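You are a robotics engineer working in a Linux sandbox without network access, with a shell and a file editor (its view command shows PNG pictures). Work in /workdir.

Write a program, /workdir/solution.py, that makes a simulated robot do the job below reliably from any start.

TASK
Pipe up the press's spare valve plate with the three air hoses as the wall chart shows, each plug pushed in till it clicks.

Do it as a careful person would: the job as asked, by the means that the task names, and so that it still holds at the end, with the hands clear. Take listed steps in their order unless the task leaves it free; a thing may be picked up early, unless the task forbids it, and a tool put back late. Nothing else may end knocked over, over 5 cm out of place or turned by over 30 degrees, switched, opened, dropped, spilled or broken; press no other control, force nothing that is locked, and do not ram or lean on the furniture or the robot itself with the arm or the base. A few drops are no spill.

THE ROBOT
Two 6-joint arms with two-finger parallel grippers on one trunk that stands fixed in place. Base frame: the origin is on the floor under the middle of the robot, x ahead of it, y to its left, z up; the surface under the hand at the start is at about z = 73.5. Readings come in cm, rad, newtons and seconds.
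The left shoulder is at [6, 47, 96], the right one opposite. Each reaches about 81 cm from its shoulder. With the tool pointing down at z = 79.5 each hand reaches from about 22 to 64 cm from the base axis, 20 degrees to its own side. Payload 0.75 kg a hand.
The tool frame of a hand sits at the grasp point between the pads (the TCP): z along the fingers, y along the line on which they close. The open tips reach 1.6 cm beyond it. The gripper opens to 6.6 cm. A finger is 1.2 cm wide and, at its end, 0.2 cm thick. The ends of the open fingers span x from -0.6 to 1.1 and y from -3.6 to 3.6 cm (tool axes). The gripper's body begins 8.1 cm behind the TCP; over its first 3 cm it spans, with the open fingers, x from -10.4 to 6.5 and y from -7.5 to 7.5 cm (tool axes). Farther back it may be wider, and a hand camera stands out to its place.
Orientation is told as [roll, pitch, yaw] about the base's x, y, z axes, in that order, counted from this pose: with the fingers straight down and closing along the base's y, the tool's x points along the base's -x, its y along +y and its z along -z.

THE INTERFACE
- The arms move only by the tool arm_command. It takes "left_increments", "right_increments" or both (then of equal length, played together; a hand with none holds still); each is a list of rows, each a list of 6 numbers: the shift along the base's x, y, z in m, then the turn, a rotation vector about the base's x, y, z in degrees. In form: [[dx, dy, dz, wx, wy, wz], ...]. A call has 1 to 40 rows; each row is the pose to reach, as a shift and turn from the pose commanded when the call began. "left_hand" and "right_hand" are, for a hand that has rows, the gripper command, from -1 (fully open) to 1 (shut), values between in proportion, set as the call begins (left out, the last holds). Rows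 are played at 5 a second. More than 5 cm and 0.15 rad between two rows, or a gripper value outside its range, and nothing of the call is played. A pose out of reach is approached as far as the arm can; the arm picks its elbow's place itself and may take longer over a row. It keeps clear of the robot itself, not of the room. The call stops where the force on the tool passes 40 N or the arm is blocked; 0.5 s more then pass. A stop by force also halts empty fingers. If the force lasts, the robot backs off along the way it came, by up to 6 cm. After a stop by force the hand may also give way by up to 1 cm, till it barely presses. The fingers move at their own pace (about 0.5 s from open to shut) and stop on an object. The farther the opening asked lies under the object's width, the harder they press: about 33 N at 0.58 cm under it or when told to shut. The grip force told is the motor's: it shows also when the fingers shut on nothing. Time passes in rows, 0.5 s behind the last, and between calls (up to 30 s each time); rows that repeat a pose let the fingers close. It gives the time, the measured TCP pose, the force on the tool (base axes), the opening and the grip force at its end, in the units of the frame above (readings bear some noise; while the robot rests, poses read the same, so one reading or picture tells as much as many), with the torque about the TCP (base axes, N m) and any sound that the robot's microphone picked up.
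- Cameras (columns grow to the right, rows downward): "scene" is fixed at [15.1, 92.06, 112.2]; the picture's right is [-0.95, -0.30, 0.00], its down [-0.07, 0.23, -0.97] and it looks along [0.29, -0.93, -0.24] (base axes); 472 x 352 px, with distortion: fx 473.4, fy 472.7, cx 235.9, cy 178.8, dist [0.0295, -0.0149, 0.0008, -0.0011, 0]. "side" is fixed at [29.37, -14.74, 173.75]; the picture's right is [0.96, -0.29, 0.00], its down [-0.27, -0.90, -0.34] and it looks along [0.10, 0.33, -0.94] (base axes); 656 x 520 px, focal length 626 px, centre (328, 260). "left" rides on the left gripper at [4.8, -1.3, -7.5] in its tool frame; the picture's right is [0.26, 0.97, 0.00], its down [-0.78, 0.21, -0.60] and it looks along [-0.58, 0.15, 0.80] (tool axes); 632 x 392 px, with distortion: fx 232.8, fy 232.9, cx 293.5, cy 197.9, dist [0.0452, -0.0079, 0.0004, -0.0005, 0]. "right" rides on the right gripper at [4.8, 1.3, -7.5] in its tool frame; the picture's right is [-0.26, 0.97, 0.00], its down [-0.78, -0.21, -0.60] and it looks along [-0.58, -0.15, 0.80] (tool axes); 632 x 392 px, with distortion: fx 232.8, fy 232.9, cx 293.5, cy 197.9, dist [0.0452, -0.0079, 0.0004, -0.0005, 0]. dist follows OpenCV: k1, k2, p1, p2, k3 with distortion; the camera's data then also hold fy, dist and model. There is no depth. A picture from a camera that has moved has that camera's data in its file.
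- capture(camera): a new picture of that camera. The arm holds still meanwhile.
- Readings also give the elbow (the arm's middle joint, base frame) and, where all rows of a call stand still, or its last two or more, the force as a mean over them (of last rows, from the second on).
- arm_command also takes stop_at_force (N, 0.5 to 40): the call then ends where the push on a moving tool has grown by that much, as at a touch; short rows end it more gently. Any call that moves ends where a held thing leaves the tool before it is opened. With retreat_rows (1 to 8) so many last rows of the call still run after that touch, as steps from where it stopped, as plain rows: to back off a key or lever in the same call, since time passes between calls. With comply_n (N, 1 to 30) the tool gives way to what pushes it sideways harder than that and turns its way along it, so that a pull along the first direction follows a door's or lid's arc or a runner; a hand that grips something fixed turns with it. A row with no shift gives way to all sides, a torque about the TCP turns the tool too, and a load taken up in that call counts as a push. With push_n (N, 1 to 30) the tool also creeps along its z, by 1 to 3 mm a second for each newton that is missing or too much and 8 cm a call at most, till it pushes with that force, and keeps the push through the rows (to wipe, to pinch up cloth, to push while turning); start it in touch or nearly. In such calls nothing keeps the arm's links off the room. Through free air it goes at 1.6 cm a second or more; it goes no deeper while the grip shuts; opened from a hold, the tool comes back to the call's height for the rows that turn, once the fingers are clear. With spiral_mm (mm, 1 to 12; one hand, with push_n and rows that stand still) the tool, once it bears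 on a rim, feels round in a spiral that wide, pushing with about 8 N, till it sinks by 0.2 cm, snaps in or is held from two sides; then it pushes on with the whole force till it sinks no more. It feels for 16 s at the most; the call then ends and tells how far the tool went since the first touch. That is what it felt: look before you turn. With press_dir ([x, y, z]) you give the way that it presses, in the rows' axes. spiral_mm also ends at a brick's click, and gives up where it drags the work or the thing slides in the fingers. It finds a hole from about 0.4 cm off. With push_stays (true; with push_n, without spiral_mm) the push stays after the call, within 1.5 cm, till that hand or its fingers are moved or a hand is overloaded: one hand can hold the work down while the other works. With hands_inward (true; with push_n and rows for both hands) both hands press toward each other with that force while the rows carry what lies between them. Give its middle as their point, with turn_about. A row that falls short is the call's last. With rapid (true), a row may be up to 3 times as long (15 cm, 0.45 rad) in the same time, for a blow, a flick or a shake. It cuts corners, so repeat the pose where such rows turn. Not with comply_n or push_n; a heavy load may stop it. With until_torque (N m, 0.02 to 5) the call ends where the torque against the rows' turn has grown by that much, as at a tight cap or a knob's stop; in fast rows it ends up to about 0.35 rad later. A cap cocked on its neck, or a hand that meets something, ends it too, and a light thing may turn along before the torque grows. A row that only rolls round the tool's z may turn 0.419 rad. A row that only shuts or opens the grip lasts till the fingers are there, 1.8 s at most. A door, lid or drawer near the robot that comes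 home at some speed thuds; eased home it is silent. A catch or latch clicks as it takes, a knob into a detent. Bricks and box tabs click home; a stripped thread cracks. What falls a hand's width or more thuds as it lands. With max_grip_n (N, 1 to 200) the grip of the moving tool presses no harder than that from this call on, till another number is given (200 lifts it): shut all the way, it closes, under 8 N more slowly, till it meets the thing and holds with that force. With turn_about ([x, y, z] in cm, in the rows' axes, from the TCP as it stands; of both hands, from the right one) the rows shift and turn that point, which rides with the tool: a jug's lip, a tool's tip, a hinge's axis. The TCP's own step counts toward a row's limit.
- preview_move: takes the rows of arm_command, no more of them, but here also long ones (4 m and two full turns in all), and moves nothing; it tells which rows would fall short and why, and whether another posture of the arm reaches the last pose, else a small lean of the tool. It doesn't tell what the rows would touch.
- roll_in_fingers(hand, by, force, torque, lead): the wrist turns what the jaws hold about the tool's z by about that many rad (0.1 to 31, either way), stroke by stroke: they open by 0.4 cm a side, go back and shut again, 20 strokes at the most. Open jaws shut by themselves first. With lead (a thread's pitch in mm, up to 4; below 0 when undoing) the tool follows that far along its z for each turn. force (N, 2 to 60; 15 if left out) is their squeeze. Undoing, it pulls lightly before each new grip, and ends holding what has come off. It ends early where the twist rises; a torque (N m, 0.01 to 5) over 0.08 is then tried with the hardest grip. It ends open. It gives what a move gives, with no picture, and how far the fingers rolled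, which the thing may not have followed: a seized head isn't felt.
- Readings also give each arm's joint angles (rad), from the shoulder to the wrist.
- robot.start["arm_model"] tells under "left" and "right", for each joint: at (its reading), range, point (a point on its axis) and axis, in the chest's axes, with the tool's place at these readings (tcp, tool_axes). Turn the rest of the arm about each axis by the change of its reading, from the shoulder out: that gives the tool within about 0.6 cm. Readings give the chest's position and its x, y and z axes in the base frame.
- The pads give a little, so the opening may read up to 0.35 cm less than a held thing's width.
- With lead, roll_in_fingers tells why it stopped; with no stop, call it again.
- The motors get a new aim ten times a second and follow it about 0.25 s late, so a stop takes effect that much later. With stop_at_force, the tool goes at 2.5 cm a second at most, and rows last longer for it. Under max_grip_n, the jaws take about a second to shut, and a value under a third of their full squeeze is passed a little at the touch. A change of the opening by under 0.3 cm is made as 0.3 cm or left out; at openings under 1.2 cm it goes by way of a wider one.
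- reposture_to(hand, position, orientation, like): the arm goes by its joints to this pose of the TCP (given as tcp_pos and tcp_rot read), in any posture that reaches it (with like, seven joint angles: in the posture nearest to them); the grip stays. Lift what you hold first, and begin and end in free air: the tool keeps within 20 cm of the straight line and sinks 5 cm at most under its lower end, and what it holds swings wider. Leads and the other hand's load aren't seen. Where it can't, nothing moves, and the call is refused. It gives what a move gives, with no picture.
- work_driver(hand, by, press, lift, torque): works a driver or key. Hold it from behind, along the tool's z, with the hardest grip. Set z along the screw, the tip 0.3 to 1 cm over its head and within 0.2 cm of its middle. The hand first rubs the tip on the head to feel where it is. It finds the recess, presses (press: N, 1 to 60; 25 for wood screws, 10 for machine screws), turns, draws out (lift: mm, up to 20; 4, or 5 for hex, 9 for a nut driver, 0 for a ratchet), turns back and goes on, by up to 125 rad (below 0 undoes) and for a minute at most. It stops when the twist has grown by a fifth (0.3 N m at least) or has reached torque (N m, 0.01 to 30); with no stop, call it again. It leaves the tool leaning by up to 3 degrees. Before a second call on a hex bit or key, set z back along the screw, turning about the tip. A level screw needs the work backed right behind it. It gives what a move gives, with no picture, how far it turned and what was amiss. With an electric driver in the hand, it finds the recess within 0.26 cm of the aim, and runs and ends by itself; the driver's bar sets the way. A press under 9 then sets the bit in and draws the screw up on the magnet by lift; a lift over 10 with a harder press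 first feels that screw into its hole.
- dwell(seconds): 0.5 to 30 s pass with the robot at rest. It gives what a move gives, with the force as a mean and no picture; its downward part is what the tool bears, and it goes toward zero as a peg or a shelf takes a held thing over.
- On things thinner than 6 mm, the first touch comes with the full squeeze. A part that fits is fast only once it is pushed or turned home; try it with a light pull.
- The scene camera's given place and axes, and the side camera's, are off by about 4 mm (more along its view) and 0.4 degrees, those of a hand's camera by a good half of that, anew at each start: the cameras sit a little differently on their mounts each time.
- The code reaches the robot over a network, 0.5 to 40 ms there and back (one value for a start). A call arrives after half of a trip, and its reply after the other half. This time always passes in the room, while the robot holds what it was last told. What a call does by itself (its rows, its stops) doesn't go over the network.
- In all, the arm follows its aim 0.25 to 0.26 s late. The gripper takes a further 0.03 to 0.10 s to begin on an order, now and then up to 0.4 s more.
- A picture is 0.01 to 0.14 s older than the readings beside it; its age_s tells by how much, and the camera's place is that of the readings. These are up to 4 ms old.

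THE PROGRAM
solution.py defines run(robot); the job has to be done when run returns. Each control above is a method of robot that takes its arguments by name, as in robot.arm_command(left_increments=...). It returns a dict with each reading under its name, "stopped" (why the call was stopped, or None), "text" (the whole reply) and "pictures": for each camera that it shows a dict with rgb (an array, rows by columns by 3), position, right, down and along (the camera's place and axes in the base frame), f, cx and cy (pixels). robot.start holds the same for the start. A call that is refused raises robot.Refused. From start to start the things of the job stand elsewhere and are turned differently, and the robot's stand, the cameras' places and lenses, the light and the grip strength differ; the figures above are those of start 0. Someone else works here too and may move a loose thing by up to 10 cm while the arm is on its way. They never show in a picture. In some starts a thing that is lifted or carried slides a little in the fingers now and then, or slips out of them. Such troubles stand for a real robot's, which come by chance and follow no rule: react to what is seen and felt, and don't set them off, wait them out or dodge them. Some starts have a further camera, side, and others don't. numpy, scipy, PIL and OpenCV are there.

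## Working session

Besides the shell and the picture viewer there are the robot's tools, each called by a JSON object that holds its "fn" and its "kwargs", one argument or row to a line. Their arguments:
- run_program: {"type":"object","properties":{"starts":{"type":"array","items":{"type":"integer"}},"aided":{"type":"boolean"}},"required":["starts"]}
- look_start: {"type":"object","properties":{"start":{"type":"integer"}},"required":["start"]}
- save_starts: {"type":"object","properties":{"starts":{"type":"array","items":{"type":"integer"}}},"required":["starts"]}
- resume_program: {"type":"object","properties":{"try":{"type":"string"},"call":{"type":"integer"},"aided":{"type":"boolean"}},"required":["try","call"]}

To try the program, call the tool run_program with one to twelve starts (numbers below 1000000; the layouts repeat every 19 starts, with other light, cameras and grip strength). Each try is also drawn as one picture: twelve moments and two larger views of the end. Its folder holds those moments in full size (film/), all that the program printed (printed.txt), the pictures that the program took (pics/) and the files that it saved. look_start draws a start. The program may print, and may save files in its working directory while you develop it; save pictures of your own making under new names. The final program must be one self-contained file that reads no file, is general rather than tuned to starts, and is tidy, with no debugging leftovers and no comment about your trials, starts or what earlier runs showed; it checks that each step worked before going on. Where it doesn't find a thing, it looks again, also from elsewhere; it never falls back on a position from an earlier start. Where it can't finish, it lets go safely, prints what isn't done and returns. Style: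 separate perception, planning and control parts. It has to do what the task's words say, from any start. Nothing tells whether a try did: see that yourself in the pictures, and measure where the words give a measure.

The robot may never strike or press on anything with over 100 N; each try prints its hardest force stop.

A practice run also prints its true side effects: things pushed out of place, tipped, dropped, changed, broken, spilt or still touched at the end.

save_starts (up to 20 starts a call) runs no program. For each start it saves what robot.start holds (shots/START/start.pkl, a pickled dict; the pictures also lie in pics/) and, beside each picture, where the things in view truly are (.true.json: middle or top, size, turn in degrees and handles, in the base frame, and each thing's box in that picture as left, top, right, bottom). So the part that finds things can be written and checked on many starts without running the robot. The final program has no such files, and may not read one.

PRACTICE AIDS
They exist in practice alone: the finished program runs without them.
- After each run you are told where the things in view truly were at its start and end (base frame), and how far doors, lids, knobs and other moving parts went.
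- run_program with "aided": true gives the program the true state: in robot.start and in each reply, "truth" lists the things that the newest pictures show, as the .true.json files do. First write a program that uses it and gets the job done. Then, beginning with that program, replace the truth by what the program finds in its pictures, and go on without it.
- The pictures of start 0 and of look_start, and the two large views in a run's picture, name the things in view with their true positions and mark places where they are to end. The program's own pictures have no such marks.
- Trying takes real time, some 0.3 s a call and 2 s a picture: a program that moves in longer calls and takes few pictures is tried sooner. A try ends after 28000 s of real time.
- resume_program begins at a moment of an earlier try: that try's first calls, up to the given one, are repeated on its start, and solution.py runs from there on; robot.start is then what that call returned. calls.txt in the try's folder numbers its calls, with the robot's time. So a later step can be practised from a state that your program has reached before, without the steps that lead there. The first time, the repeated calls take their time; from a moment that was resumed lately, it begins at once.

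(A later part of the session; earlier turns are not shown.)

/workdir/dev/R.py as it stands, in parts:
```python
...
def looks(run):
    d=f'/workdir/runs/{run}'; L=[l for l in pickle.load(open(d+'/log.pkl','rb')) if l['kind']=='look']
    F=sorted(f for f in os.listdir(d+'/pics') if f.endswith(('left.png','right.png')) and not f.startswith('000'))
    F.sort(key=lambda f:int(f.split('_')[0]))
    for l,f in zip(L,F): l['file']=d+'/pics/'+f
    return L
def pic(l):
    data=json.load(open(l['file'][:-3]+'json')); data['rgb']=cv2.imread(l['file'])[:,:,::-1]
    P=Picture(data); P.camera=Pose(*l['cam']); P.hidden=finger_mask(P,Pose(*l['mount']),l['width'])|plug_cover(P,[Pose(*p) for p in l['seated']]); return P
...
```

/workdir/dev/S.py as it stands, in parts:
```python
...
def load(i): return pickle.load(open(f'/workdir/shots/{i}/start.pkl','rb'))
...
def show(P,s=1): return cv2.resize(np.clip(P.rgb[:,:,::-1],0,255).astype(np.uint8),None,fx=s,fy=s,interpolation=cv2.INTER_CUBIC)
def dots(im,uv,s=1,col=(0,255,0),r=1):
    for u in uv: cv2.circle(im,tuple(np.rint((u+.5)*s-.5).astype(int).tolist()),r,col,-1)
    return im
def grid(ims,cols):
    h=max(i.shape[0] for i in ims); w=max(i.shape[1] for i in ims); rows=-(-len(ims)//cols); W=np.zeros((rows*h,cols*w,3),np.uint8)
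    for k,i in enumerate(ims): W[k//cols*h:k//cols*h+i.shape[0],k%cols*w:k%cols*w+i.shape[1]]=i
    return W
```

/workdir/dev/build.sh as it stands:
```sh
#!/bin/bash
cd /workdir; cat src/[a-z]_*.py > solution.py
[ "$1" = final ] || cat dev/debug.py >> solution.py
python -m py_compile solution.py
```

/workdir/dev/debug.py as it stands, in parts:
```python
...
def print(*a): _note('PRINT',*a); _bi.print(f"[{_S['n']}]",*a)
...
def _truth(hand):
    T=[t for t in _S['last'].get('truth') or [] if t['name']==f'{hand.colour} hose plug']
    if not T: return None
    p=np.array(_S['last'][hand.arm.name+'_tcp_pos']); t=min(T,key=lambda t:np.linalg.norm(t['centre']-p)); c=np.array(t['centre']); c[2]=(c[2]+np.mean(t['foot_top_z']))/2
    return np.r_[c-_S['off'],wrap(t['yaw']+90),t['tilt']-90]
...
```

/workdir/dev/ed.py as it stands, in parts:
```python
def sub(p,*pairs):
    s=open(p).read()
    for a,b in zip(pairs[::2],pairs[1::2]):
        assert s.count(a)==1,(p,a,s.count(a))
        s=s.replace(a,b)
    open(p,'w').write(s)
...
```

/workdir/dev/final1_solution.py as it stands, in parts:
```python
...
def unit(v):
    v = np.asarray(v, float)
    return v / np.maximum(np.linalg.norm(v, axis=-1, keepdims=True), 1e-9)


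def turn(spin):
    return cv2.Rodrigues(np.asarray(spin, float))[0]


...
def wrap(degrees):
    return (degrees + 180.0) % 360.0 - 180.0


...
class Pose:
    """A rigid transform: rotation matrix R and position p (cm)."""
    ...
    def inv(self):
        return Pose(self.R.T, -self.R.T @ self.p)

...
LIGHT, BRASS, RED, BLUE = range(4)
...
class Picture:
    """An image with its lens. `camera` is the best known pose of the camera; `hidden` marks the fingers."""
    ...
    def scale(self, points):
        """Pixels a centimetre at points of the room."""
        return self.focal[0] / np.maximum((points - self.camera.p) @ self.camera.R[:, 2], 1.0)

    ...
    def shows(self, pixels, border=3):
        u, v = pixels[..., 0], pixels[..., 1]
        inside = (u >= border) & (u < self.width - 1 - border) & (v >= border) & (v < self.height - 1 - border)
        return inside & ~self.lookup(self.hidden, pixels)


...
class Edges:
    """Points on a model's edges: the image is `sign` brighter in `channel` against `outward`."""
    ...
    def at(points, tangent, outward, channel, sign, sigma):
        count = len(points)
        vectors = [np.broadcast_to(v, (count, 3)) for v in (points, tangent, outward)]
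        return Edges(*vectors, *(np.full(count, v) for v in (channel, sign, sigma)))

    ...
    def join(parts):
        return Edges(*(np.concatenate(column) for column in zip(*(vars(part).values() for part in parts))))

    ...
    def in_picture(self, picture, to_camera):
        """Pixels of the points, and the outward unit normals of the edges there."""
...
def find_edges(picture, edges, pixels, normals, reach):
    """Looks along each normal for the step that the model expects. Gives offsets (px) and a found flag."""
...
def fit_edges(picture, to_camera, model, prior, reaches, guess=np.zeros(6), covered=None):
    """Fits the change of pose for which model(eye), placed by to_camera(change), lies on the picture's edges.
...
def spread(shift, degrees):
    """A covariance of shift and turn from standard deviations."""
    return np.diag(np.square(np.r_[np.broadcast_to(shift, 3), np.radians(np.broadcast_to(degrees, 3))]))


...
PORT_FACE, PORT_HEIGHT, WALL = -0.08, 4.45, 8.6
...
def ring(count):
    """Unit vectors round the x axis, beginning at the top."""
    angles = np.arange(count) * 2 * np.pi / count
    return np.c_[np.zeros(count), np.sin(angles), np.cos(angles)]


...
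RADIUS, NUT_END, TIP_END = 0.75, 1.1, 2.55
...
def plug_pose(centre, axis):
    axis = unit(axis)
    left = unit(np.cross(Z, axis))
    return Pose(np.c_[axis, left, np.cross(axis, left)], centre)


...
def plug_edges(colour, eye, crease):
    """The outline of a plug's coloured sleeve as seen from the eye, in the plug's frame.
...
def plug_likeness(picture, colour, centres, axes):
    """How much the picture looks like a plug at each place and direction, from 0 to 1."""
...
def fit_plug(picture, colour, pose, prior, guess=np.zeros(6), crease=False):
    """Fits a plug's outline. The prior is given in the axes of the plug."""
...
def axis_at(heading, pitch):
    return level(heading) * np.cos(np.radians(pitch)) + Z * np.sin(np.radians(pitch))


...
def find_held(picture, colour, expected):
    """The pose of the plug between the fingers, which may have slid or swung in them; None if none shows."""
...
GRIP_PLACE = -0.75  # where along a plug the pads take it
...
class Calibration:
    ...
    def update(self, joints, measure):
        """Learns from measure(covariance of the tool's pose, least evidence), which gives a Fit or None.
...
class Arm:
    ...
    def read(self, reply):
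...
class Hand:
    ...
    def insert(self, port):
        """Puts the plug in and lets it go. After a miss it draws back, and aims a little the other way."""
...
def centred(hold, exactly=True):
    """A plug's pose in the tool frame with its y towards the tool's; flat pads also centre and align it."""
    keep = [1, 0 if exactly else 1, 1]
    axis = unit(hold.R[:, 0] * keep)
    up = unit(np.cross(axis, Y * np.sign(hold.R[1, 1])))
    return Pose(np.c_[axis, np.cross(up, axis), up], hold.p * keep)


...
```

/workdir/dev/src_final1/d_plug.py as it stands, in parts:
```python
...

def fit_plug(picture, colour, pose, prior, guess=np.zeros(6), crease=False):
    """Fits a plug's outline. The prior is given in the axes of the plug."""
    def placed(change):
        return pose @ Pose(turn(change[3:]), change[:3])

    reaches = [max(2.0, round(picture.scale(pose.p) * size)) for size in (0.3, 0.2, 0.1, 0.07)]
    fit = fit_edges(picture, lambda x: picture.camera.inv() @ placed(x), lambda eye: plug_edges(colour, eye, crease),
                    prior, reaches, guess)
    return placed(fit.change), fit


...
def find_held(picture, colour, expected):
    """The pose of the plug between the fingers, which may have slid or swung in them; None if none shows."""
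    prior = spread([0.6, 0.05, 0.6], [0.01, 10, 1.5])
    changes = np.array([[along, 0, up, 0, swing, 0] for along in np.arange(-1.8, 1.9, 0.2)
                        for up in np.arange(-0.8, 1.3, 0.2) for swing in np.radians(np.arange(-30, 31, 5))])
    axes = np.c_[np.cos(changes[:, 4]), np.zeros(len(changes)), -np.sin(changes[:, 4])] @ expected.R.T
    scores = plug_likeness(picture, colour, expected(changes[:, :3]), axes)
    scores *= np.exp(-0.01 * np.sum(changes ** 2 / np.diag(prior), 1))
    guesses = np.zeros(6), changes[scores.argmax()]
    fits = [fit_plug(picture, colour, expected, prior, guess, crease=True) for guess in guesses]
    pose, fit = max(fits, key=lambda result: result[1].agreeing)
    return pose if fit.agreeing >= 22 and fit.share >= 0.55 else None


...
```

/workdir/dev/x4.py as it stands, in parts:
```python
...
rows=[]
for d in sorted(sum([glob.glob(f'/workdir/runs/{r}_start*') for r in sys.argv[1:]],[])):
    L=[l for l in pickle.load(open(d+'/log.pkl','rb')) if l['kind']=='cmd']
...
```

```bash
cd /workdir && cat src/b_image.py; cat dev/R.py dev/S.py; cat dev/ed.py
```

```text
# ======================================================================================
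# Perception: pictures and edge fitting
# ======================================================================================

LIGHT, BRASS, RED, BLUE = range(4)
CHANNEL = {"red": RED, "blue": BLUE, "yellow": BRASS}


def ramp(values, low, high):
    return np.clip((values - low) / (high - low), 0.0, 1.0)


def white_balanced(rgb):
    """Evens out the brightness and takes out the colour cast, going by the greyish pixels."""
    pixels = cv2.blur(rgb, (5, 5))[::4, ::4].reshape(-1, 3)
    gain = exposure = np.full(3, np.clip(170 / (np.percentile(pixels.mean(1), 90) + 1), 0.8, 3.0))
    for saturation in (0.35, 0.2):
        top, bottom = (pixels * gain).max(1), (pixels * gain).min(1)
        grey = pixels[(top > 70) & (pixels.max(1) < 245) & (top - bottom < saturation * top)]
        if len(grey) > 200:
            gain = exposure * np.median(grey.mean(1, keepdims=True) / grey, axis=0)
    return (rgb * gain).astype(np.float32)


class Picture:
    """An image with its lens. `camera` is the best known pose of the camera; `hidden` marks the fingers."""

    def __init__(self, data):
        raw = np.asarray(data["rgb"], np.float32)[:, :, :3]
        self.rgb = white_balanced(raw)
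        self.height, self.width = self.rgb.shape[:2]
        self.focal = np.array([data["f"], data.get("fy") or data["f"]], float)
        self.centre = np.array([data["cx"], data["cy"]], float)
        self.dist = np.zeros(5) if data.get("dist") is None else np.array(data["dist"], float)
        u, _, vt = np.linalg.svd(np.array([data["right"], data["down"], data["along"]], float).T)
        self.reported = self.camera = Pose(u @ vt, data["position"])
        self.hidden = np.zeros((self.height, self.width), bool)
        red, green, blue = cv2.split(cv2.GaussianBlur(self.rgb, (0, 0), 0.6))
        self.channels = np.stack([0.3 * red + 0.59 * green + 0.11 * blue, 0.6 * red + 0.4 * green - blue,
                                  red - green, blue - red])
        span = np.abs(red - blue) + 1
        glare = 1 + 0.7 * ramp(raw[:, :, :2].min(2), 200, 250)  # overexposed yellow looks pale
        self.paint = {
            "red": ramp((red - green) / (red + green + 30), 0.17, 0.37) * ramp((red - green) / span, 0.5, 0.7),
            "blue": ramp((blue - red) / (blue + red + 30), 0.17, 0.37) * ramp((blue - green) / span, 0.25, 0.4),
            "yellow": ramp(glare * (np.minimum(red, green) - blue) / (green + blue + 30), 0.15, 0.4)
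            * ramp((green - blue) / span, 0.3, 0.5)}

    def project(self, points):
        """Pixels of points given in the camera's axes; far off the picture if out of view."""
        points = np.asarray(points, float)
        depth = np.maximum(points[..., 2], 1e-3)
        x, y = np.clip(points[..., 0] / depth, -2.2, 2.2), np.clip(points[..., 1] / depth, -2.2, 2.2)
        k1, k2, p1, p2, k3 = self.dist
        r2 = np.minimum(x * x + y * y, 4.0)
        radial = 1 + r2 * (k1 + r2 * (k2 + r2 * k3))
        xd = x * radial + 2 * p1 * x * y + p2 * (r2 + 2 * x * x)
        yd = y * radial + p1 * (r2 + 2 * y * y) + 2 * p2 * x * y
        return np.stack([xd, yd], -1) * self.focal + self.centre

    def pixels(self, points):
        """Pixels of points of the room."""
        return self.project(self.camera.inv()(points))

    def scale(self, points):
        """Pixels a centimetre at points of the room."""
        return self.focal[0] / np.maximum((points - self.camera.p) @ self.camera.R[:, 2], 1.0)

    def on_level(self, pixels, height):
        """Where the rays through pixels meet a level plane; far away if they miss it."""
        matrix = np.array([[self.focal[0], 0, self.centre[0]], [0, self.focal[1], self.centre[1]], [0, 0, 1]])
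        flat = cv2.undistortPoints(np.asarray(pixels, float).reshape(-1, 1, 2), matrix, self.dist).reshape(-1, 2)
        rays = np.c_[flat, np.ones(len(flat))] @ self.camera.R.T
        return self.camera.p + rays * (height - self.camera.p[2]) / np.minimum(rays[:, 2:], -1e-3)

    def lookup(self, image, pixels):
        """Nearest-pixel values of an image of this picture's size."""
        u = np.clip(np.rint(pixels[..., 0]).astype(int), 0, self.width - 1)
        v = np.clip(np.rint(pixels[..., 1]).astype(int), 0, self.height - 1)
        return image[v, u]

    def shows(self, pixels, border=3):
        u, v = pixels[..., 0], pixels[..., 1]
        inside = (u >= border) & (u < self.width - 1 - border) & (v >= border) & (v < self.height - 1 - border)
        return inside & ~self.lookup(self.hidden, pixels)


def sample(image, pixels):
    return ndimage.map_coordinates(image, [pixels[..., 1], pixels[..., 0]], order=1, mode="nearest")


def grown(mask, size):
    return cv2.dilate(mask.astype(np.uint8), np.ones((size, size))) > 0


@dataclass
class Edges:
    """Points on a model's edges: the image is `sign` brighter in `channel` against `outward`."""
    point: np.ndarray
    tangent: np.ndarray
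    outward: np.ndarray
    channel: np.ndarray
    sign: np.ndarray
    sigma: np.ndarray

    @staticmethod
    def at(points, tangent, outward, channel, sign, sigma):
        count = len(points)
        vectors = [np.broadcast_to(v, (count, 3)) for v in (points, tangent, outward)]
        return Edges(*vectors, *(np.full(count, v) for v in (channel, sign, sigma)))

    @staticmethod
    def line(start, end, count, outward, channel, sign, sigma):
        start, end = np.asarray(start, float), np.asarray(end, float)
        points = start + np.outer((np.arange(count) + 1) / (count + 1), end - start)
        return Edges.at(points, unit(end - start), outward, channel, sign, sigma)

    @staticmethod
    def join(parts):
        return Edges(*(np.concatenate(column) for column in zip(*(vars(part).values() for part in parts))))

    def __getitem__(self, keep):
        return Edges(*(column[keep] for column in vars(self).values()))

    def in_picture(self, picture, to_camera):
        """Pixels of the points, and the outward unit normals of the edges there."""
        pixels = picture.project(to_camera(self.point))
        along = unit(picture.project(to_camera(self.point + 0.02 * self.tangent)) - pixels)
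        normals = np.c_[-along[:, 1], along[:, 0]]
        out = picture.project(to_camera(self.point + 0.02 * self.outward)) - pixels
        return pixels, normals * np.where(np.sum(out * normals, 1) < 0, -1.0, 1.0)[:, None]


def find_edges(picture, edges, pixels, normals, reach):
    """Looks along each normal for the step that the model expects. Gives offsets (px) and a found flag."""
    steps = np.arange(-reach - 1.5, reach + 1.51, 0.5)
    along = np.c_[-normals[:, 1], normals[:, 0]]
    spots = pixels[:, None, None] + steps[None, :, None, None] * normals[:, None, None] \
        + np.array([-1.0, 0.0, 1.0])[None, None, :, None] * along[:, None, None]
    profile = np.zeros(spots.shape[:2])
    for index, image in enumerate(picture.channels):
        mine = edges.channel == index
        profile[mine] = sample(image, spots[mine]).mean(2)
    slope = (profile[:, :-4] - profile[:, 4:]) * edges.sign[:, None]
    steps = steps[2:-2]
    middle = slope[:, 1:-1]
    peaks = (middle >= slope[:, :-2]) & (middle >= slope[:, 2:]) & (middle > 5.0)
    merit = peaks * np.sqrt(np.maximum(middle, 0)) * np.exp(-0.7 * (steps[1:-1] / reach) ** 2)
    best, rows = merit.argmax(1) + 1, np.arange(len(pixels))
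    before, top, after = (slope[rows, best + k] for k in (-1, 0, 1))
    fraction = np.clip(0.5 * (before - after) / np.minimum(before - 2 * top + after, -1e-6), -1, 1)
    return steps[best] + 0.5 * fraction, merit.max(1) > 0


@dataclass
class Fit:
    """A fitted change of pose (shift, turn), and how many of the edge points in view agree with it."""
    change: np.ndarray
    covariance: np.ndarray
    agreeing: int
    share: float


def fit_edges(picture, to_camera, model, prior, reaches, guess=np.zeros(6), covered=None):
    """Fits the change of pose for which model(eye), placed by to_camera(change), lies on the picture's edges.

    `prior` is the change's covariance. Blur shifts edges a little, so each channel has a bias of its own.
    """
    x = np.r_[guess, np.zeros(len(picture.channels))]
    information = np.linalg.inv(block_diag(prior, 0.3 ** 2 * np.eye(len(picture.channels))))
    for reach in reaches:
        placed = to_camera(x[:6])
        edges = model(placed.inv().p)
        pixels, normals = edges.in_picture(picture, placed)
        seen = picture.shows(pixels) & (covered is None or ~picture.lookup(covered, pixels))
        offsets, found = find_edges(picture, edges, pixels, normals, reach)
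        keep = seen & found
        edges, targets, normals = edges[keep], (pixels + offsets[:, None] * normals)[keep], normals[keep]

        def misses(x):
            across = np.sum((picture.project(to_camera(x[:6])(edges.point)) - targets) * normals, 1)
            return (across + x[6 + edges.channel] * edges.sign) / edges.sigma

        for _ in range(4):
            miss = misses(x)
            jacobian = np.stack([(misses(x + 1e-4 * e) - miss) / 1e-4 for e in np.eye(len(x))], 1)
            weighted = jacobian / (1 + (miss / max(1.5, reach / 1.5)) ** 2)[:, None]
            hessian = weighted.T @ jacobian + information
            x = x - np.linalg.solve(hessian, weighted.T @ miss + information @ x)
    agreeing = int(np.sum(np.abs(misses(x)) < 2))
    return Fit(x[:6], np.linalg.inv(hessian)[:6, :6], agreeing, agreeing / max(seen.sum(), 1))


def spread(shift, degrees):
    """A covariance of shift and turn from standard deviations."""
    return np.diag(np.square(np.r_[np.broadcast_to(shift, 3), np.radians(np.broadcast_to(degrees, 3))]))


def edge_support(picture, edges, pixels, normals, blur):
    """For each of many placings of a model (pixels: placing, point), how well it lies on edges."""
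    smooth = [cv2.GaussianBlur(image, (0, 0), blur) for image in picture.channels[:BRASS + 1]]
    slopes = np.stack([np.stack(np.gradient(image)[::-1], -1) for image in smooth], 2)
    slopes /= np.linalg.norm(slopes, axis=-1, keepdims=True) + 3
    scores = []
    for batch in pixels:
        found = picture.lookup(slopes, batch)[:, np.arange(len(normals)), edges.channel]
        fall = np.maximum(0, -np.sum(found * normals, -1) * edges.sign)
        scores.append(np.mean(picture.shows(batch) * fall ** 2, 1))
    return np.concatenate(scores)


from S import *
import os
def looks(run):
    d=f'/workdir/runs/{run}'; L=[l for l in pickle.load(open(d+'/log.pkl','rb')) if l['kind']=='look']
    F=sorted(f for f in os.listdir(d+'/pics') if f.endswith(('left.png','right.png')) and not f.startswith('000'))
    F.sort(key=lambda f:int(f.split('_')[0]))
    for l,f in zip(L,F): l['file']=d+'/pics/'+f
    return L
def pic(l):
    data=json.load(open(l['file'][:-3]+'json')); data['rgb']=cv2.imread(l['file'])[:,:,::-1]
    P=Picture(data); P.camera=Pose(*l['cam']); P.hidden=finger_mask(P,Pose(*l['mount']),l['width'])|plug_cover(P,[Pose(*p) for p in l['seated']]); return P
def tplugs(l):
    out=[]
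    for t in l['truth'] or []:
        if 'plug' in t['name']:
            c=np.array(t['centre'])-l['off']
            if c[0]<-2.5: out.append((t['name'].split()[0],c,wrap(t['yaw']+90),t['tilt']-90))
    return out
import glob,pickle,json,time
for _f in sorted(glob.glob('/workdir/src/[a-z]_*.py')): exec(compile(open(_f).read(),_f,'exec'))
np.set_printoptions(precision=2,suppress=True,linewidth=180)
def load(i): return pickle.load(open(f'/workdir/shots/{i}/start.pkl','rb'))
def truth(i):
    out={}
    for c in('side','scene','left','right'):
        for t in json.load(open(f'/workdir/shots/{i}/pics/000_{c}.true.json'))['things']:
            if 'plug' in t['name']: out[tuple(t['centre'])]=t
    return list(out.values())
def tplate(p): return np.array([round((p[0]-.7)/5)*5+.78,round((p[1]+1)/5)*5-1,73.5])
def show(P,s=1): return cv2.resize(np.clip(P.rgb[:,:,::-1],0,255).astype(np.uint8),None,fx=s,fy=s,interpolation=cv2.INTER_CUBIC)
def dots(im,uv,s=1,col=(0,255,0),r=1):
    for u in uv: cv2.circle(im,tuple(np.rint((u+.5)*s-.5).astype(int).tolist()),r,col,-1)
    return im
def grid(ims,cols):
    h=max(i.shape[0] for i in ims); w=max(i.shape[1] for i in ims); rows=-(-len(ims)//cols); W=np.zeros((rows*h,cols*w,3),np.uint8)
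    for k,i in enumerate(ims): W[k//cols*h:k//cols*h+i.shape[0],k%cols*w:k%cols*w+i.shape[1]]=i
    return W
def sub(p,*pairs):
    s=open(p).read()
    for a,b in zip(pairs[::2],pairs[1::2]):
        assert s.count(a)==1,(p,a,s.count(a))
        s=s.replace(a,b)
    open(p,'w').write(s)
def between(p,a,b,new):
    s=open(p).read(); i=s.index(a); j=s.index(b,i); open(p,'w').write(s[:i]+new+s[j:])
```

```bash
cd /workdir/dev && cat > y1.py <<'E'
from R import *
import sys
def heldpic(l):
    P=pic(l); P.camera=Pose(*l['mount']); P.hidden[:]=False; return P
def overlay(P,colour,pose,s=5,box=(242,115,362,255)):
    im=show(P,s); e=plug_edges(colour,(P.camera.inv()@pose).inv().p,True)
    px,nr=e.in_picture(P,P.camera.inv()@pose); off,found=find_edges(P,e,px,nr,2)
    ok=found&(np.abs(off)<1)
    dots(im,px[ok],s,(0,255,0),2); dots(im,px[~ok],s,(0,0,255),2)
    return im[box[1]*s:box[3]*s,box[0]*s:box[2]*s]
if __name__=='__main__':
    L=looks(sys.argv[1]); ims=[]
    for n in sys.argv[2:]:
        l=min(L,key=lambda l:abs(l['n']-int(n))); P=heldpic(l); ex=Pose(*l['hold'])
        prior = spread([0.6, 0.05, 0.6], [0.01, 10, 1.5])
        a,f=fit_plug(P,l['colour'],ex,prior,crease=True); h=find_held(P,l['colour'],ex)
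        print(n,'expected',ex.p,'local',a.p,f.agreeing,round(f.share,2),'found',h and h.p)
        box=(242,115,362,255) if l['arm']=='right' else (225,115,345,255)
        ims+=[overlay(P,l['colour'],q,3,box) for q in (a,h or a)]
    cv2.imwrite('/workdir/v/a.png',grid(ims,4))
E
python3 y1.py 026_start627280 200 202 204 261 264 282
```

```text
200 expected [-0.53  0.01  1.23] local [-0.52  0.    1.21] 54 0.79 found [-0.52  0.    1.21]
202 expected [-0.52  0.    1.21] local [-0.57  0.14  0.78] 51 0.75 found [-0.57  0.14  0.78]
204 expected [-0.57  0.14  0.78] local [-0.56  0.15  0.74] 52 0.76 found [-0.56  0.15  0.74]
261 expected [-0.61  0.03  1.05] local [-0.67  0.16  0.61] 49 0.72 found [-0.67  0.16  0.61]
264 expected [-0.67  0.16  0.61] local [-0.62  0.2   0.29] 37 0.55 found [-0.61  0.04  0.91]
282 expected [-0.64  0.02  0.91] local [-0.61  0.1   0.52] 36 0.54 found None
```

View /workdir/v/a.png

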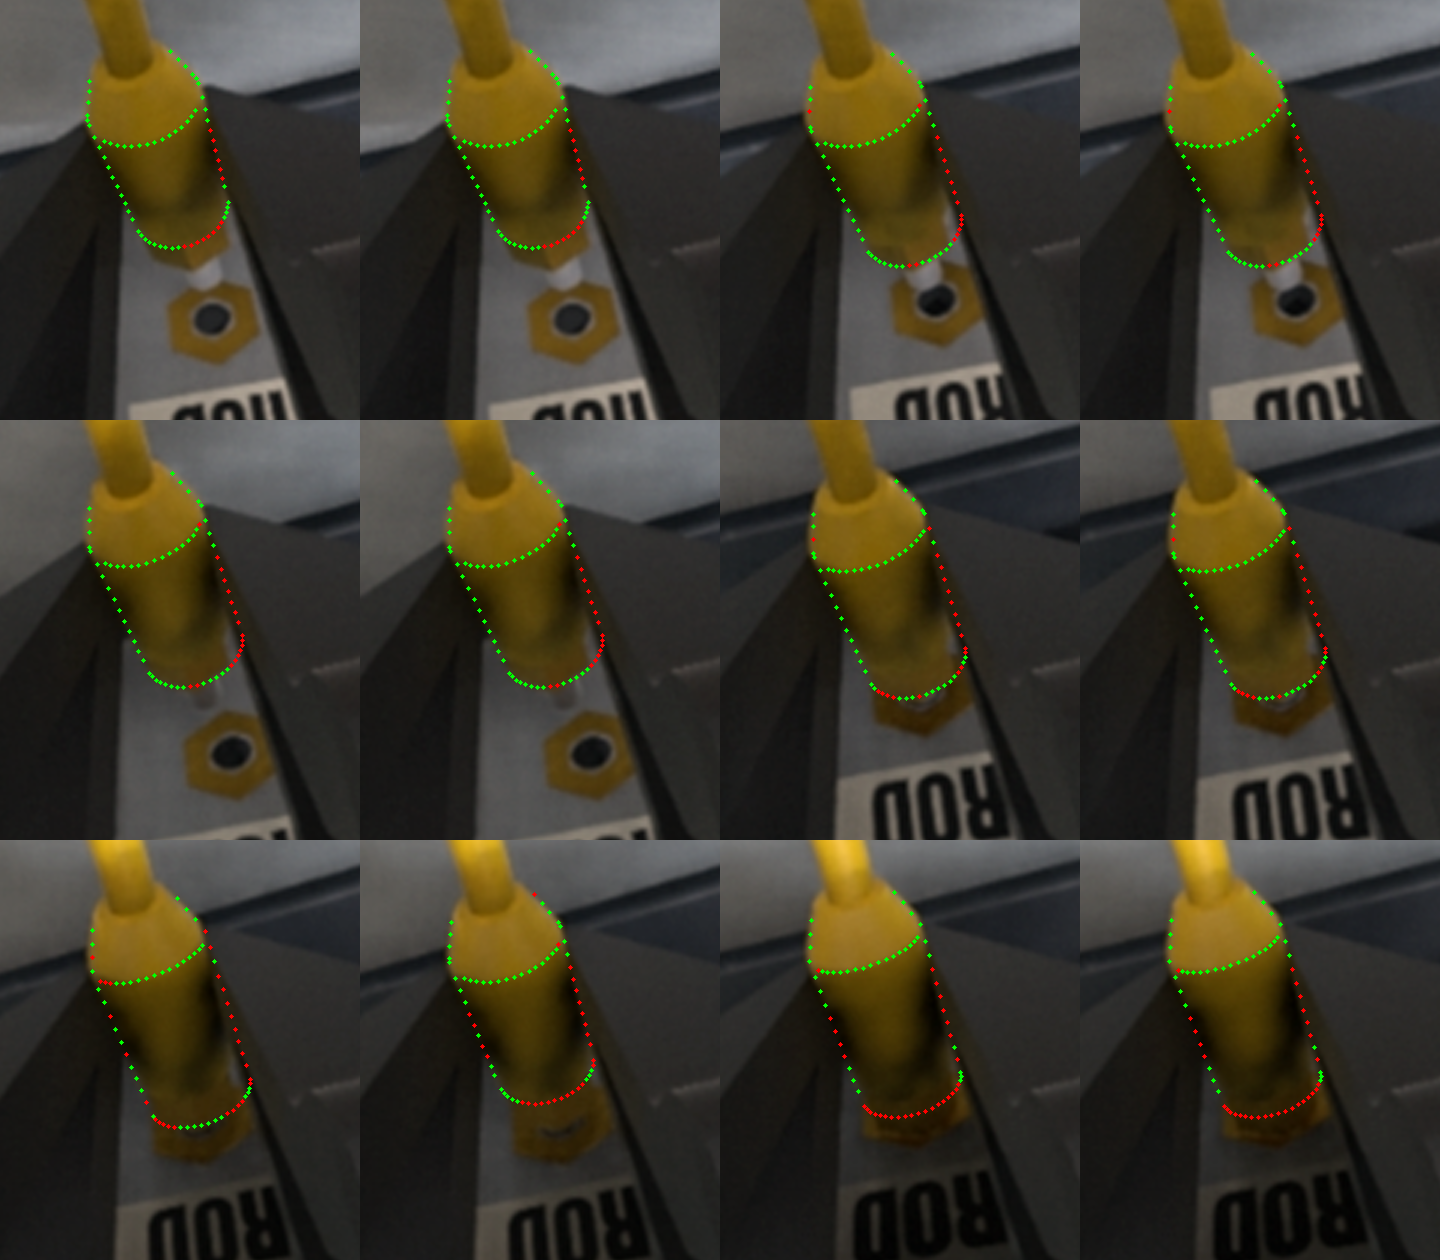

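```bash
cd /workdir/dev && nproc && free -g | head -2 && ls ../runs | cut -c1-3 | uniq -c | tail -12 && cat > y2.py <<'E'
import os; os.environ['OMP_NUM_THREADS']=os.environ['OPENBLAS_NUM_THREADS']='1'
from R import *
cv2.setNumThreads(1)
import sys, multiprocessing as mp
def heldpic(l):
    data=json.load(open(l['file'][:-3]+'json')); data['rgb']=cv2.imread(l['file'])[:,:,::-1]
    P=Picture(data); P.camera=Pose(*l['mount']); return P
def sequences(run):
    L=looks(run); out=[]; cur={}
    for l in L:
        if l['hold'] is None: cur.pop(l['arm'],None); continue
        if l['arm'] not in cur: cur[l['arm']]=[]; out.append(cur[l['arm']])
        l['run']=run; l['tool']=Pose(*l['cam'])@Pose(*l['mount']).inv(); l['true']=None
        p=(l['tool']@Pose(*l['hold'])).p
        T=[t for t in l['truth'] or [] if t['name']==l['colour']+' hose plug']
        if T and l['fit']:
            t=min(T,key=lambda t:np.linalg.norm(t['centre']-l['off']-p)); c=np.array(t['centre']); c[2]=(c[2]+np.mean(t['foot_top_z']))/2
            c=c-l['off']
            if np.linalg.norm(c-p)<2: l['true']=plug_pose(c,axis_at(wrap(t['yaw']+90),t['tilt']-90))
        l['truth']=None
        cur[l['arm']].append(l)
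    return out
def work(seq):
    hold=Pose(*seq[0]['hold']); res=[]
    for l in seq:
        h=find_held(heldpic(l),l['colour'],hold)
        if h: hold=centred(h,exactly=False)
        e=None
        if l['true'] is not None:
            P=l['tool']@hold; e=np.r_[P(TIP_END*X)-l['true'](TIP_END*X),np.degrees(np.arcsin(P.R[2,0])-np.arcsin(l['true'].R[2,0])),l['true'](TIP_END*X)[0]-PORT_FACE]
        res.append((l['run'],l['n'],l['colour'],l['arm'],h is not None,e))
    return res
def report(R):
    for col in ('red','blue','yellow'):
        for name,lo,hi in (('before',-3,-0.1),('in',-0.1,2)):
            Q=[r for r in R if r[2]==col and r[5] is not None and lo<r[5][4]<=hi]; E=np.array([r[5][:4] for r in Q])
            if len(Q): print(f'{col:7}{name:7}',len(Q),'lost',sum(not r[4] for r in Q),'median',np.median(E,0),'sd',E.std(0),'z>.15: %d z>.3: %d'%((np.abs(E[:,2])>.15).sum(),(np.abs(E[:,2])>.3).sum()),'y>.15: %d'%(np.abs(E[:,1])>.15).sum())
    print('lost all',sum(not r[4] for r in R),'of',len(R))
def data():
    runs=sorted(os.path.basename(d) for r in ('021','022','026') for d in glob.glob(f'/workdir/runs/{r}_start*'))
    return [s for r in runs for s in sequences(r)]
if __name__=='__main__':
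    seqs=data()
    if len(sys.argv)>2: seqs=[s for s in seqs if s[0]['colour'] in sys.argv[2:]]
    with mp.Pool(os.cpu_count()) as p: R=sum(p.map(work,seqs,1),[])
    pickle.dump(R,open(f'y2_{sys.argv[1]}.pkl','wb')); report(R)
E
time python3 y2.py base
```

```text
2
               total        used        free      shared  buff/cache   available
Mem:               3           0           3           0           0           3
      1 015
     12 016
     12 017
      1 018
      1 019
      1 020
     12 021
     12 022
      5 023
     12 024
      7 025
      2 026
red    before  246 lost 0 median [ 0.04  0.02 -0.07  0.5 ] sd [0.06 0.04 0.05 0.54] z>.15: 8 z>.3: 0 y>.15: 0
red    in      647 lost 0 median [-0.04  0.01  0.01  0.11] sd [0.06 0.03 0.05 0.52] z>.15: 0 z>.3: 0 y>.15: 0
blue   before  250 lost 0 median [ 0.    0.02 -0.04  0.28] sd [0.06 0.04 0.04 0.64] z>.15: 3 z>.3: 0 y>.15: 0
blue   in      635 lost 0 median [-0.02  0.02  0.    0.24] sd [0.05 0.04 0.04 0.57] z>.15: 0 z>.3: 0 y>.15: 1
yellow before  336 lost 0 median [-0.03  0.    0.02  0.54] sd [0.08 0.07 0.17 1.91] z>.15: 16 z>.3: 14 y>.15: 16
yellow in      581 lost 2 median [-0.06 -0.01  0.03  0.14] sd [0.08 0.06 0.09 1.74] z>.15: 17 z>.3: 7 y>.15: 21
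lost all 2 of 3076
real	2m53.461s
user	5m20.028s
sys	0m18.696s
```

```bash
cd /workdir/dev && cat > y3.py <<'E'
import y2,S,sys,os,pickle,multiprocessing as mp
from y2 import *
OPT={}
_pe=S.plug_edges
def plug_edges(colour,eye,crease):
    e=_pe(colour,eye,crease)
    if crease and OPT.get('nut'):
        radial=ring(48); pts=NUT_END*X+OPT['nut']*radial
        keep=np.sum(unit(eye-pts)*radial,1)>0.05
        e=Edges.join([e,Edges.at(pts,np.cross(X,radial),radial+X,BRASS,1,OPT.get('sig',0.8))[keep]])
    return e
S.plug_edges=plug_edges
def find_held(picture, colour, expected):
    prior = spread([0.6, 0.05, 0.6], [0.01, 10, 1.5])
    changes = np.array([[along, 0, up, 0, swing, 0] for along in np.arange(-1.8, 1.9, 0.2)
                        for up in np.arange(-0.8, 1.3, 0.2) for swing in np.radians(np.arange(-30, 31, 5))])
    axes = np.c_[np.cos(changes[:, 4]), np.zeros(len(changes)), -np.sin(changes[:, 4])] @ expected.R.T
    scores = plug_likeness(picture, colour, expected(changes[:, :3]), axes)
    scores *= np.exp(-0.01 * np.sum(changes ** 2 / np.diag(prior), 1))
    guesses = np.zeros(6), changes[scores.argmax()]
    fits = [fit_plug(picture, colour, expected, prior, guess, crease=True) for guess in guesses]
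    if OPT.get('stay'):
        placed=lambda c: expected @ Pose(turn(c[3:]), c[:3])
        reaches = [max(2.0, round(picture.scale(expected.p) * size)) for size in OPT['stay']]
        fit=fit_edges(picture, lambda x: picture.camera.inv() @ placed(x), lambda eye: plug_edges(colour, eye, True), prior, reaches)
        fits.append((placed(fit.change),fit))
    w=OPT.get('w',0)
    pose, fit = max(fits, key=lambda r: r[1].agreeing-w*min(np.linalg.norm(r[0](TIP_END*X)-expected(TIP_END*X)),0.6))
    return pose if fit.agreeing >= 22 and fit.share >= OPT.get('share',0.5) else None
y2.find_held=find_held
if __name__=='__main__':
    seqs=[s for s in data() if s[0]['colour'] in sys.argv[1].split(',')]
    for o in sys.argv[2:]:
        OPT.clear(); OPT.update(eval(f'dict({o})'))
        with mp.Pool(2) as p: R=sum(p.map(work,seqs,1),[])
        print('==',o); report(R); pickle.dump(R,open('y3.pkl','wb'))
E
time python3 y3.py yellow "nut=0.6" "stay=(0.1,0.07,0.07),w=15" "nut=0.6,stay=(0.1,0.07,0.07),w=15" "nut=0.52,stay=(0.1,0.07,0.07),w=15"
```

```text
== nut=0.6
yellow before  336 lost 0 median [-0.02  0.    0.03  0.69] sd [0.11 0.05 0.08 1.95] z>.15: 4 z>.3: 3 y>.15: 3
yellow in      581 lost 0 median [-0.06 -0.01  0.05  0.46] sd [0.16 0.07 0.17 3.05] z>.15: 55 z>.3: 42 y>.15: 33
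lost all 0 of 1050
== stay=(0.1,0.07,0.07),w=15
yellow before  336 lost 0 median [-0.03  0.    0.02  0.5 ] sd [0.07 0.04 0.05 0.81] z>.15: 2 z>.3: 0 y>.15: 2
yellow in      581 lost 1 median [-0.06 -0.01  0.03  0.14] sd [0.05 0.05 0.05 0.76] z>.15: 9 z>.3: 0 y>.15: 13
lost all 1 of 1050
== nut=0.6,stay=(0.1,0.07,0.07),w=15
yellow before  336 lost 0 median [-0.02  0.01  0.04  0.7 ] sd [0.08 0.04 0.04 0.73] z>.15: 0 z>.3: 0 y>.15: 3
yellow in      581 lost 0 median [-0.06 -0.01  0.05  0.43] sd [0.07 0.05 0.1  1.47] z>.15: 19 z>.3: 14 y>.15: 17
lost all 0 of 1050
== nut=0.52,stay=(0.1,0.07,0.07),w=15
yellow before  336 lost 0 median [0.   0.01 0.08 1.77] sd [0.12 0.05 0.07 1.98] z>.15: 26 z>.3: 0 y>.15: 3
yellow in      581 lost 0 median [-0.06 -0.02  0.06  0.73] sd [0.1  0.06 0.11 2.25] z>.15: 69 z>.3: 10 y>.15: 24
lost all 0 of 1050
real	4m45.920s
user	8m42.053s
sys	0m37.229s
```

```bash
cd /workdir && python3 - <<'E'
import sys; sys.path.insert(0,'dev')
from ed import *
p='src/d_plug.py'
sub(p,'''def fit_plug(picture, colour, pose, prior, guess=np.zeros(6), crease=False):
    """Fits a plug's outline. The prior is given in the axes of the plug."""''',
'''def fit_plug(picture, colour, pose, prior, guess=np.zeros(6), crease=False, search=0.3):
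    """Fits a plug's outline to edges within `search` cm of it. The prior is given in the axes of the plug."""''',
'''round(picture.scale(pose.p) * size)) for size in (0.3, 0.2, 0.1, 0.07)]''',
'''round(picture.scale(pose.p) * min(size, search))) for size in (0.3, 0.2, 0.1, 0.07)]''',
'''    """The pose of the plug between the fingers, which may have slid or swung in them; None if none shows."""
''','''    """The pose of the plug between the fingers, which may have slid or swung in them; None if none shows.

    A yellow sleeve looks much like its brass nut, so a fit that moves the tip has to be clearly the better one.
    """
    def merit(result):
        pose, fit = result
        return fit.agreeing - 15 * min(np.linalg.norm(pose(TIP_END * X) - expected(TIP_END * X)), 0.6)

''',
'''    guesses = np.zeros(6), changes[scores.argmax()]
    fits = [fit_plug(picture, colour, expected, prior, guess, crease=True) for guess in guesses]
    pose, fit = max(fits, key=lambda result: result[1].agreeing)
    return pose if fit.agreeing >= 22 and fit.share >= 0.55 else None''',
'''    trials = (np.zeros(6), 0.1), (np.zeros(6), 0.3), (changes[scores.argmax()], 0.3)
    fits = [fit_plug(picture, colour, expected, prior, guess, crease=True, search=search) for guess, search in trials]
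    pose, fit = max(fits, key=merit)
    return pose if fit.agreeing >= 22 and fit.share >= 0.5 else None''')
E
cd dev && cat > y4.py <<'E'
import y2,S,sys,os,pickle,multiprocessing as mp
from y2 import *
old={}; exec(compile(''.join(open(f).read() for f in sorted(glob.glob('/workdir/dev/src_final1/[a-d]_*.py'))),'old','exec'),old)
def work(a):
    k,l=a; rng=np.random.default_rng(k); P=heldpic(l); base=Pose(*l['hold'])
    size=rng.choice([0.3,0.6,1.0]); ch=size*rng.uniform(-1,1,3)*[0.8,0.35,18]
    ex=base@Pose(p=GRIP_PLACE*X)@Pose(turn(np.radians(ch[2])*Y),[ch[0],0,ch[1]])@Pose(p=-GRIP_PLACE*X)
    out=[]
    for f in (old['find_held'],find_held):
        h=ex; row=[]
        for _ in range(2):
            r=f(P,l['colour'],h); h=centred(Pose(r.R,r.p),exactly=False) if r else h
            row.append(np.linalg.norm(((l['tool']@h)(TIP_END*X)-l['true'](TIP_END*X))[1:]) if r else 9)
        out+=row
    return l['colour'],size,*out
if __name__=='__main__':
    Ls=[l for s in data() for l in s[1:] if l['true'] is not None and l['true'](TIP_END*X)[0]-PORT_FACE<-0.1
        and np.linalg.norm((l['tool']@Pose(*l['hold']))(TIP_END*X)-l['true'](TIP_END*X))<0.2]
    with mp.Pool(2) as p: R=p.map(work,list(enumerate(Ls)),4)
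    for c in('red','blue','yellow'):
        for s in (0.3,0.6,1.0):
            E=np.array([r[2:] for r in R if r[0]==c and r[1]==s]); print(c,s,len(E),'err>.2 (old1 old2 new1 new2)',(E>.2).sum(0),'lost',(E==9).sum(0))
E
time python3 y4.py
```

```text
red 0.3 77 err>.2 (old1 old2 new1 new2) [1 1 1 1] lost [0 0 0 0]
red 0.6 101 err>.2 (old1 old2 new1 new2) [2 1 2 1] lost [0 0 0 0]
red 1.0 108 err>.2 (old1 old2 new1 new2) [4 1 3 1] lost [0 0 0 0]
blue 0.3 105 err>.2 (old1 old2 new1 new2) [0 0 0 0] lost [0 0 0 0]
blue 0.6 94 err>.2 (old1 old2 new1 new2) [0 0 0 0] lost [0 0 0 0]
blue 1.0 99 err>.2 (old1 old2 new1 new2) [6 1 6 2] lost [1 1 1 1]
yellow 0.3 127 err>.2 (old1 old2 new1 new2) [3 0 3 1] lost [0 0 0 0]
yellow 0.6 108 err>.2 (old1 old2 new1 new2) [5 2 5 2] lost [0 0 0 0]
yellow 1.0 131 err>.2 (old1 old2 new1 new2) [17 11 18 13] lost [2 3 1 1]
real	3m10.465s
user	6m1.377s
sys	0m10.607s
```

```bash
cd /workdir/dev && time python3 y2.py new
```

```text
red    before  246 lost 0 median [ 0.04  0.02 -0.07  0.49] sd [0.06 0.04 0.05 0.53] z>.15: 9 z>.3: 0 y>.15: 0
red    in      647 lost 0 median [-0.04  0.01  0.01  0.12] sd [0.06 0.03 0.05 0.53] z>.15: 0 z>.3: 0 y>.15: 0
blue   before  250 lost 0 median [ 0.    0.02 -0.04  0.28] sd [0.06 0.04 0.04 0.6 ] z>.15: 3 z>.3: 0 y>.15: 0
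blue   in      635 lost 0 median [-0.02  0.02 -0.    0.23] sd [0.05 0.04 0.04 0.56] z>.15: 0 z>.3: 0 y>.15: 1
yellow before  336 lost 0 median [-0.03  0.    0.02  0.5 ] sd [0.07 0.04 0.05 0.81] z>.15: 2 z>.3: 0 y>.15: 2
yellow in      581 lost 0 median [-0.06 -0.01  0.03  0.15] sd [0.05 0.05 0.05 0.58] z>.15: 6 z>.3: 0 y>.15: 13
lost all 0 of 3076
real	3m26.759s
user	6m27.590s
sys	0m15.913s
```

```bash
cd /workdir && dev/build.sh && cat dev/sum.sh
```

```text
#!/bin/bash
# usage: sum.sh run-number [pattern]
cd /workdir/runs; for d in $1_start*; do echo "== $d"; grep -E "${2:-survey|PICK|PRINT|home|stopped|enter False|cpu}" $d/notes.txt | sed -E 's/stopped in row.*hand\): //; s/ +/ /g; s/np.float64//g' | cut -c1-${3:-190}; done
```

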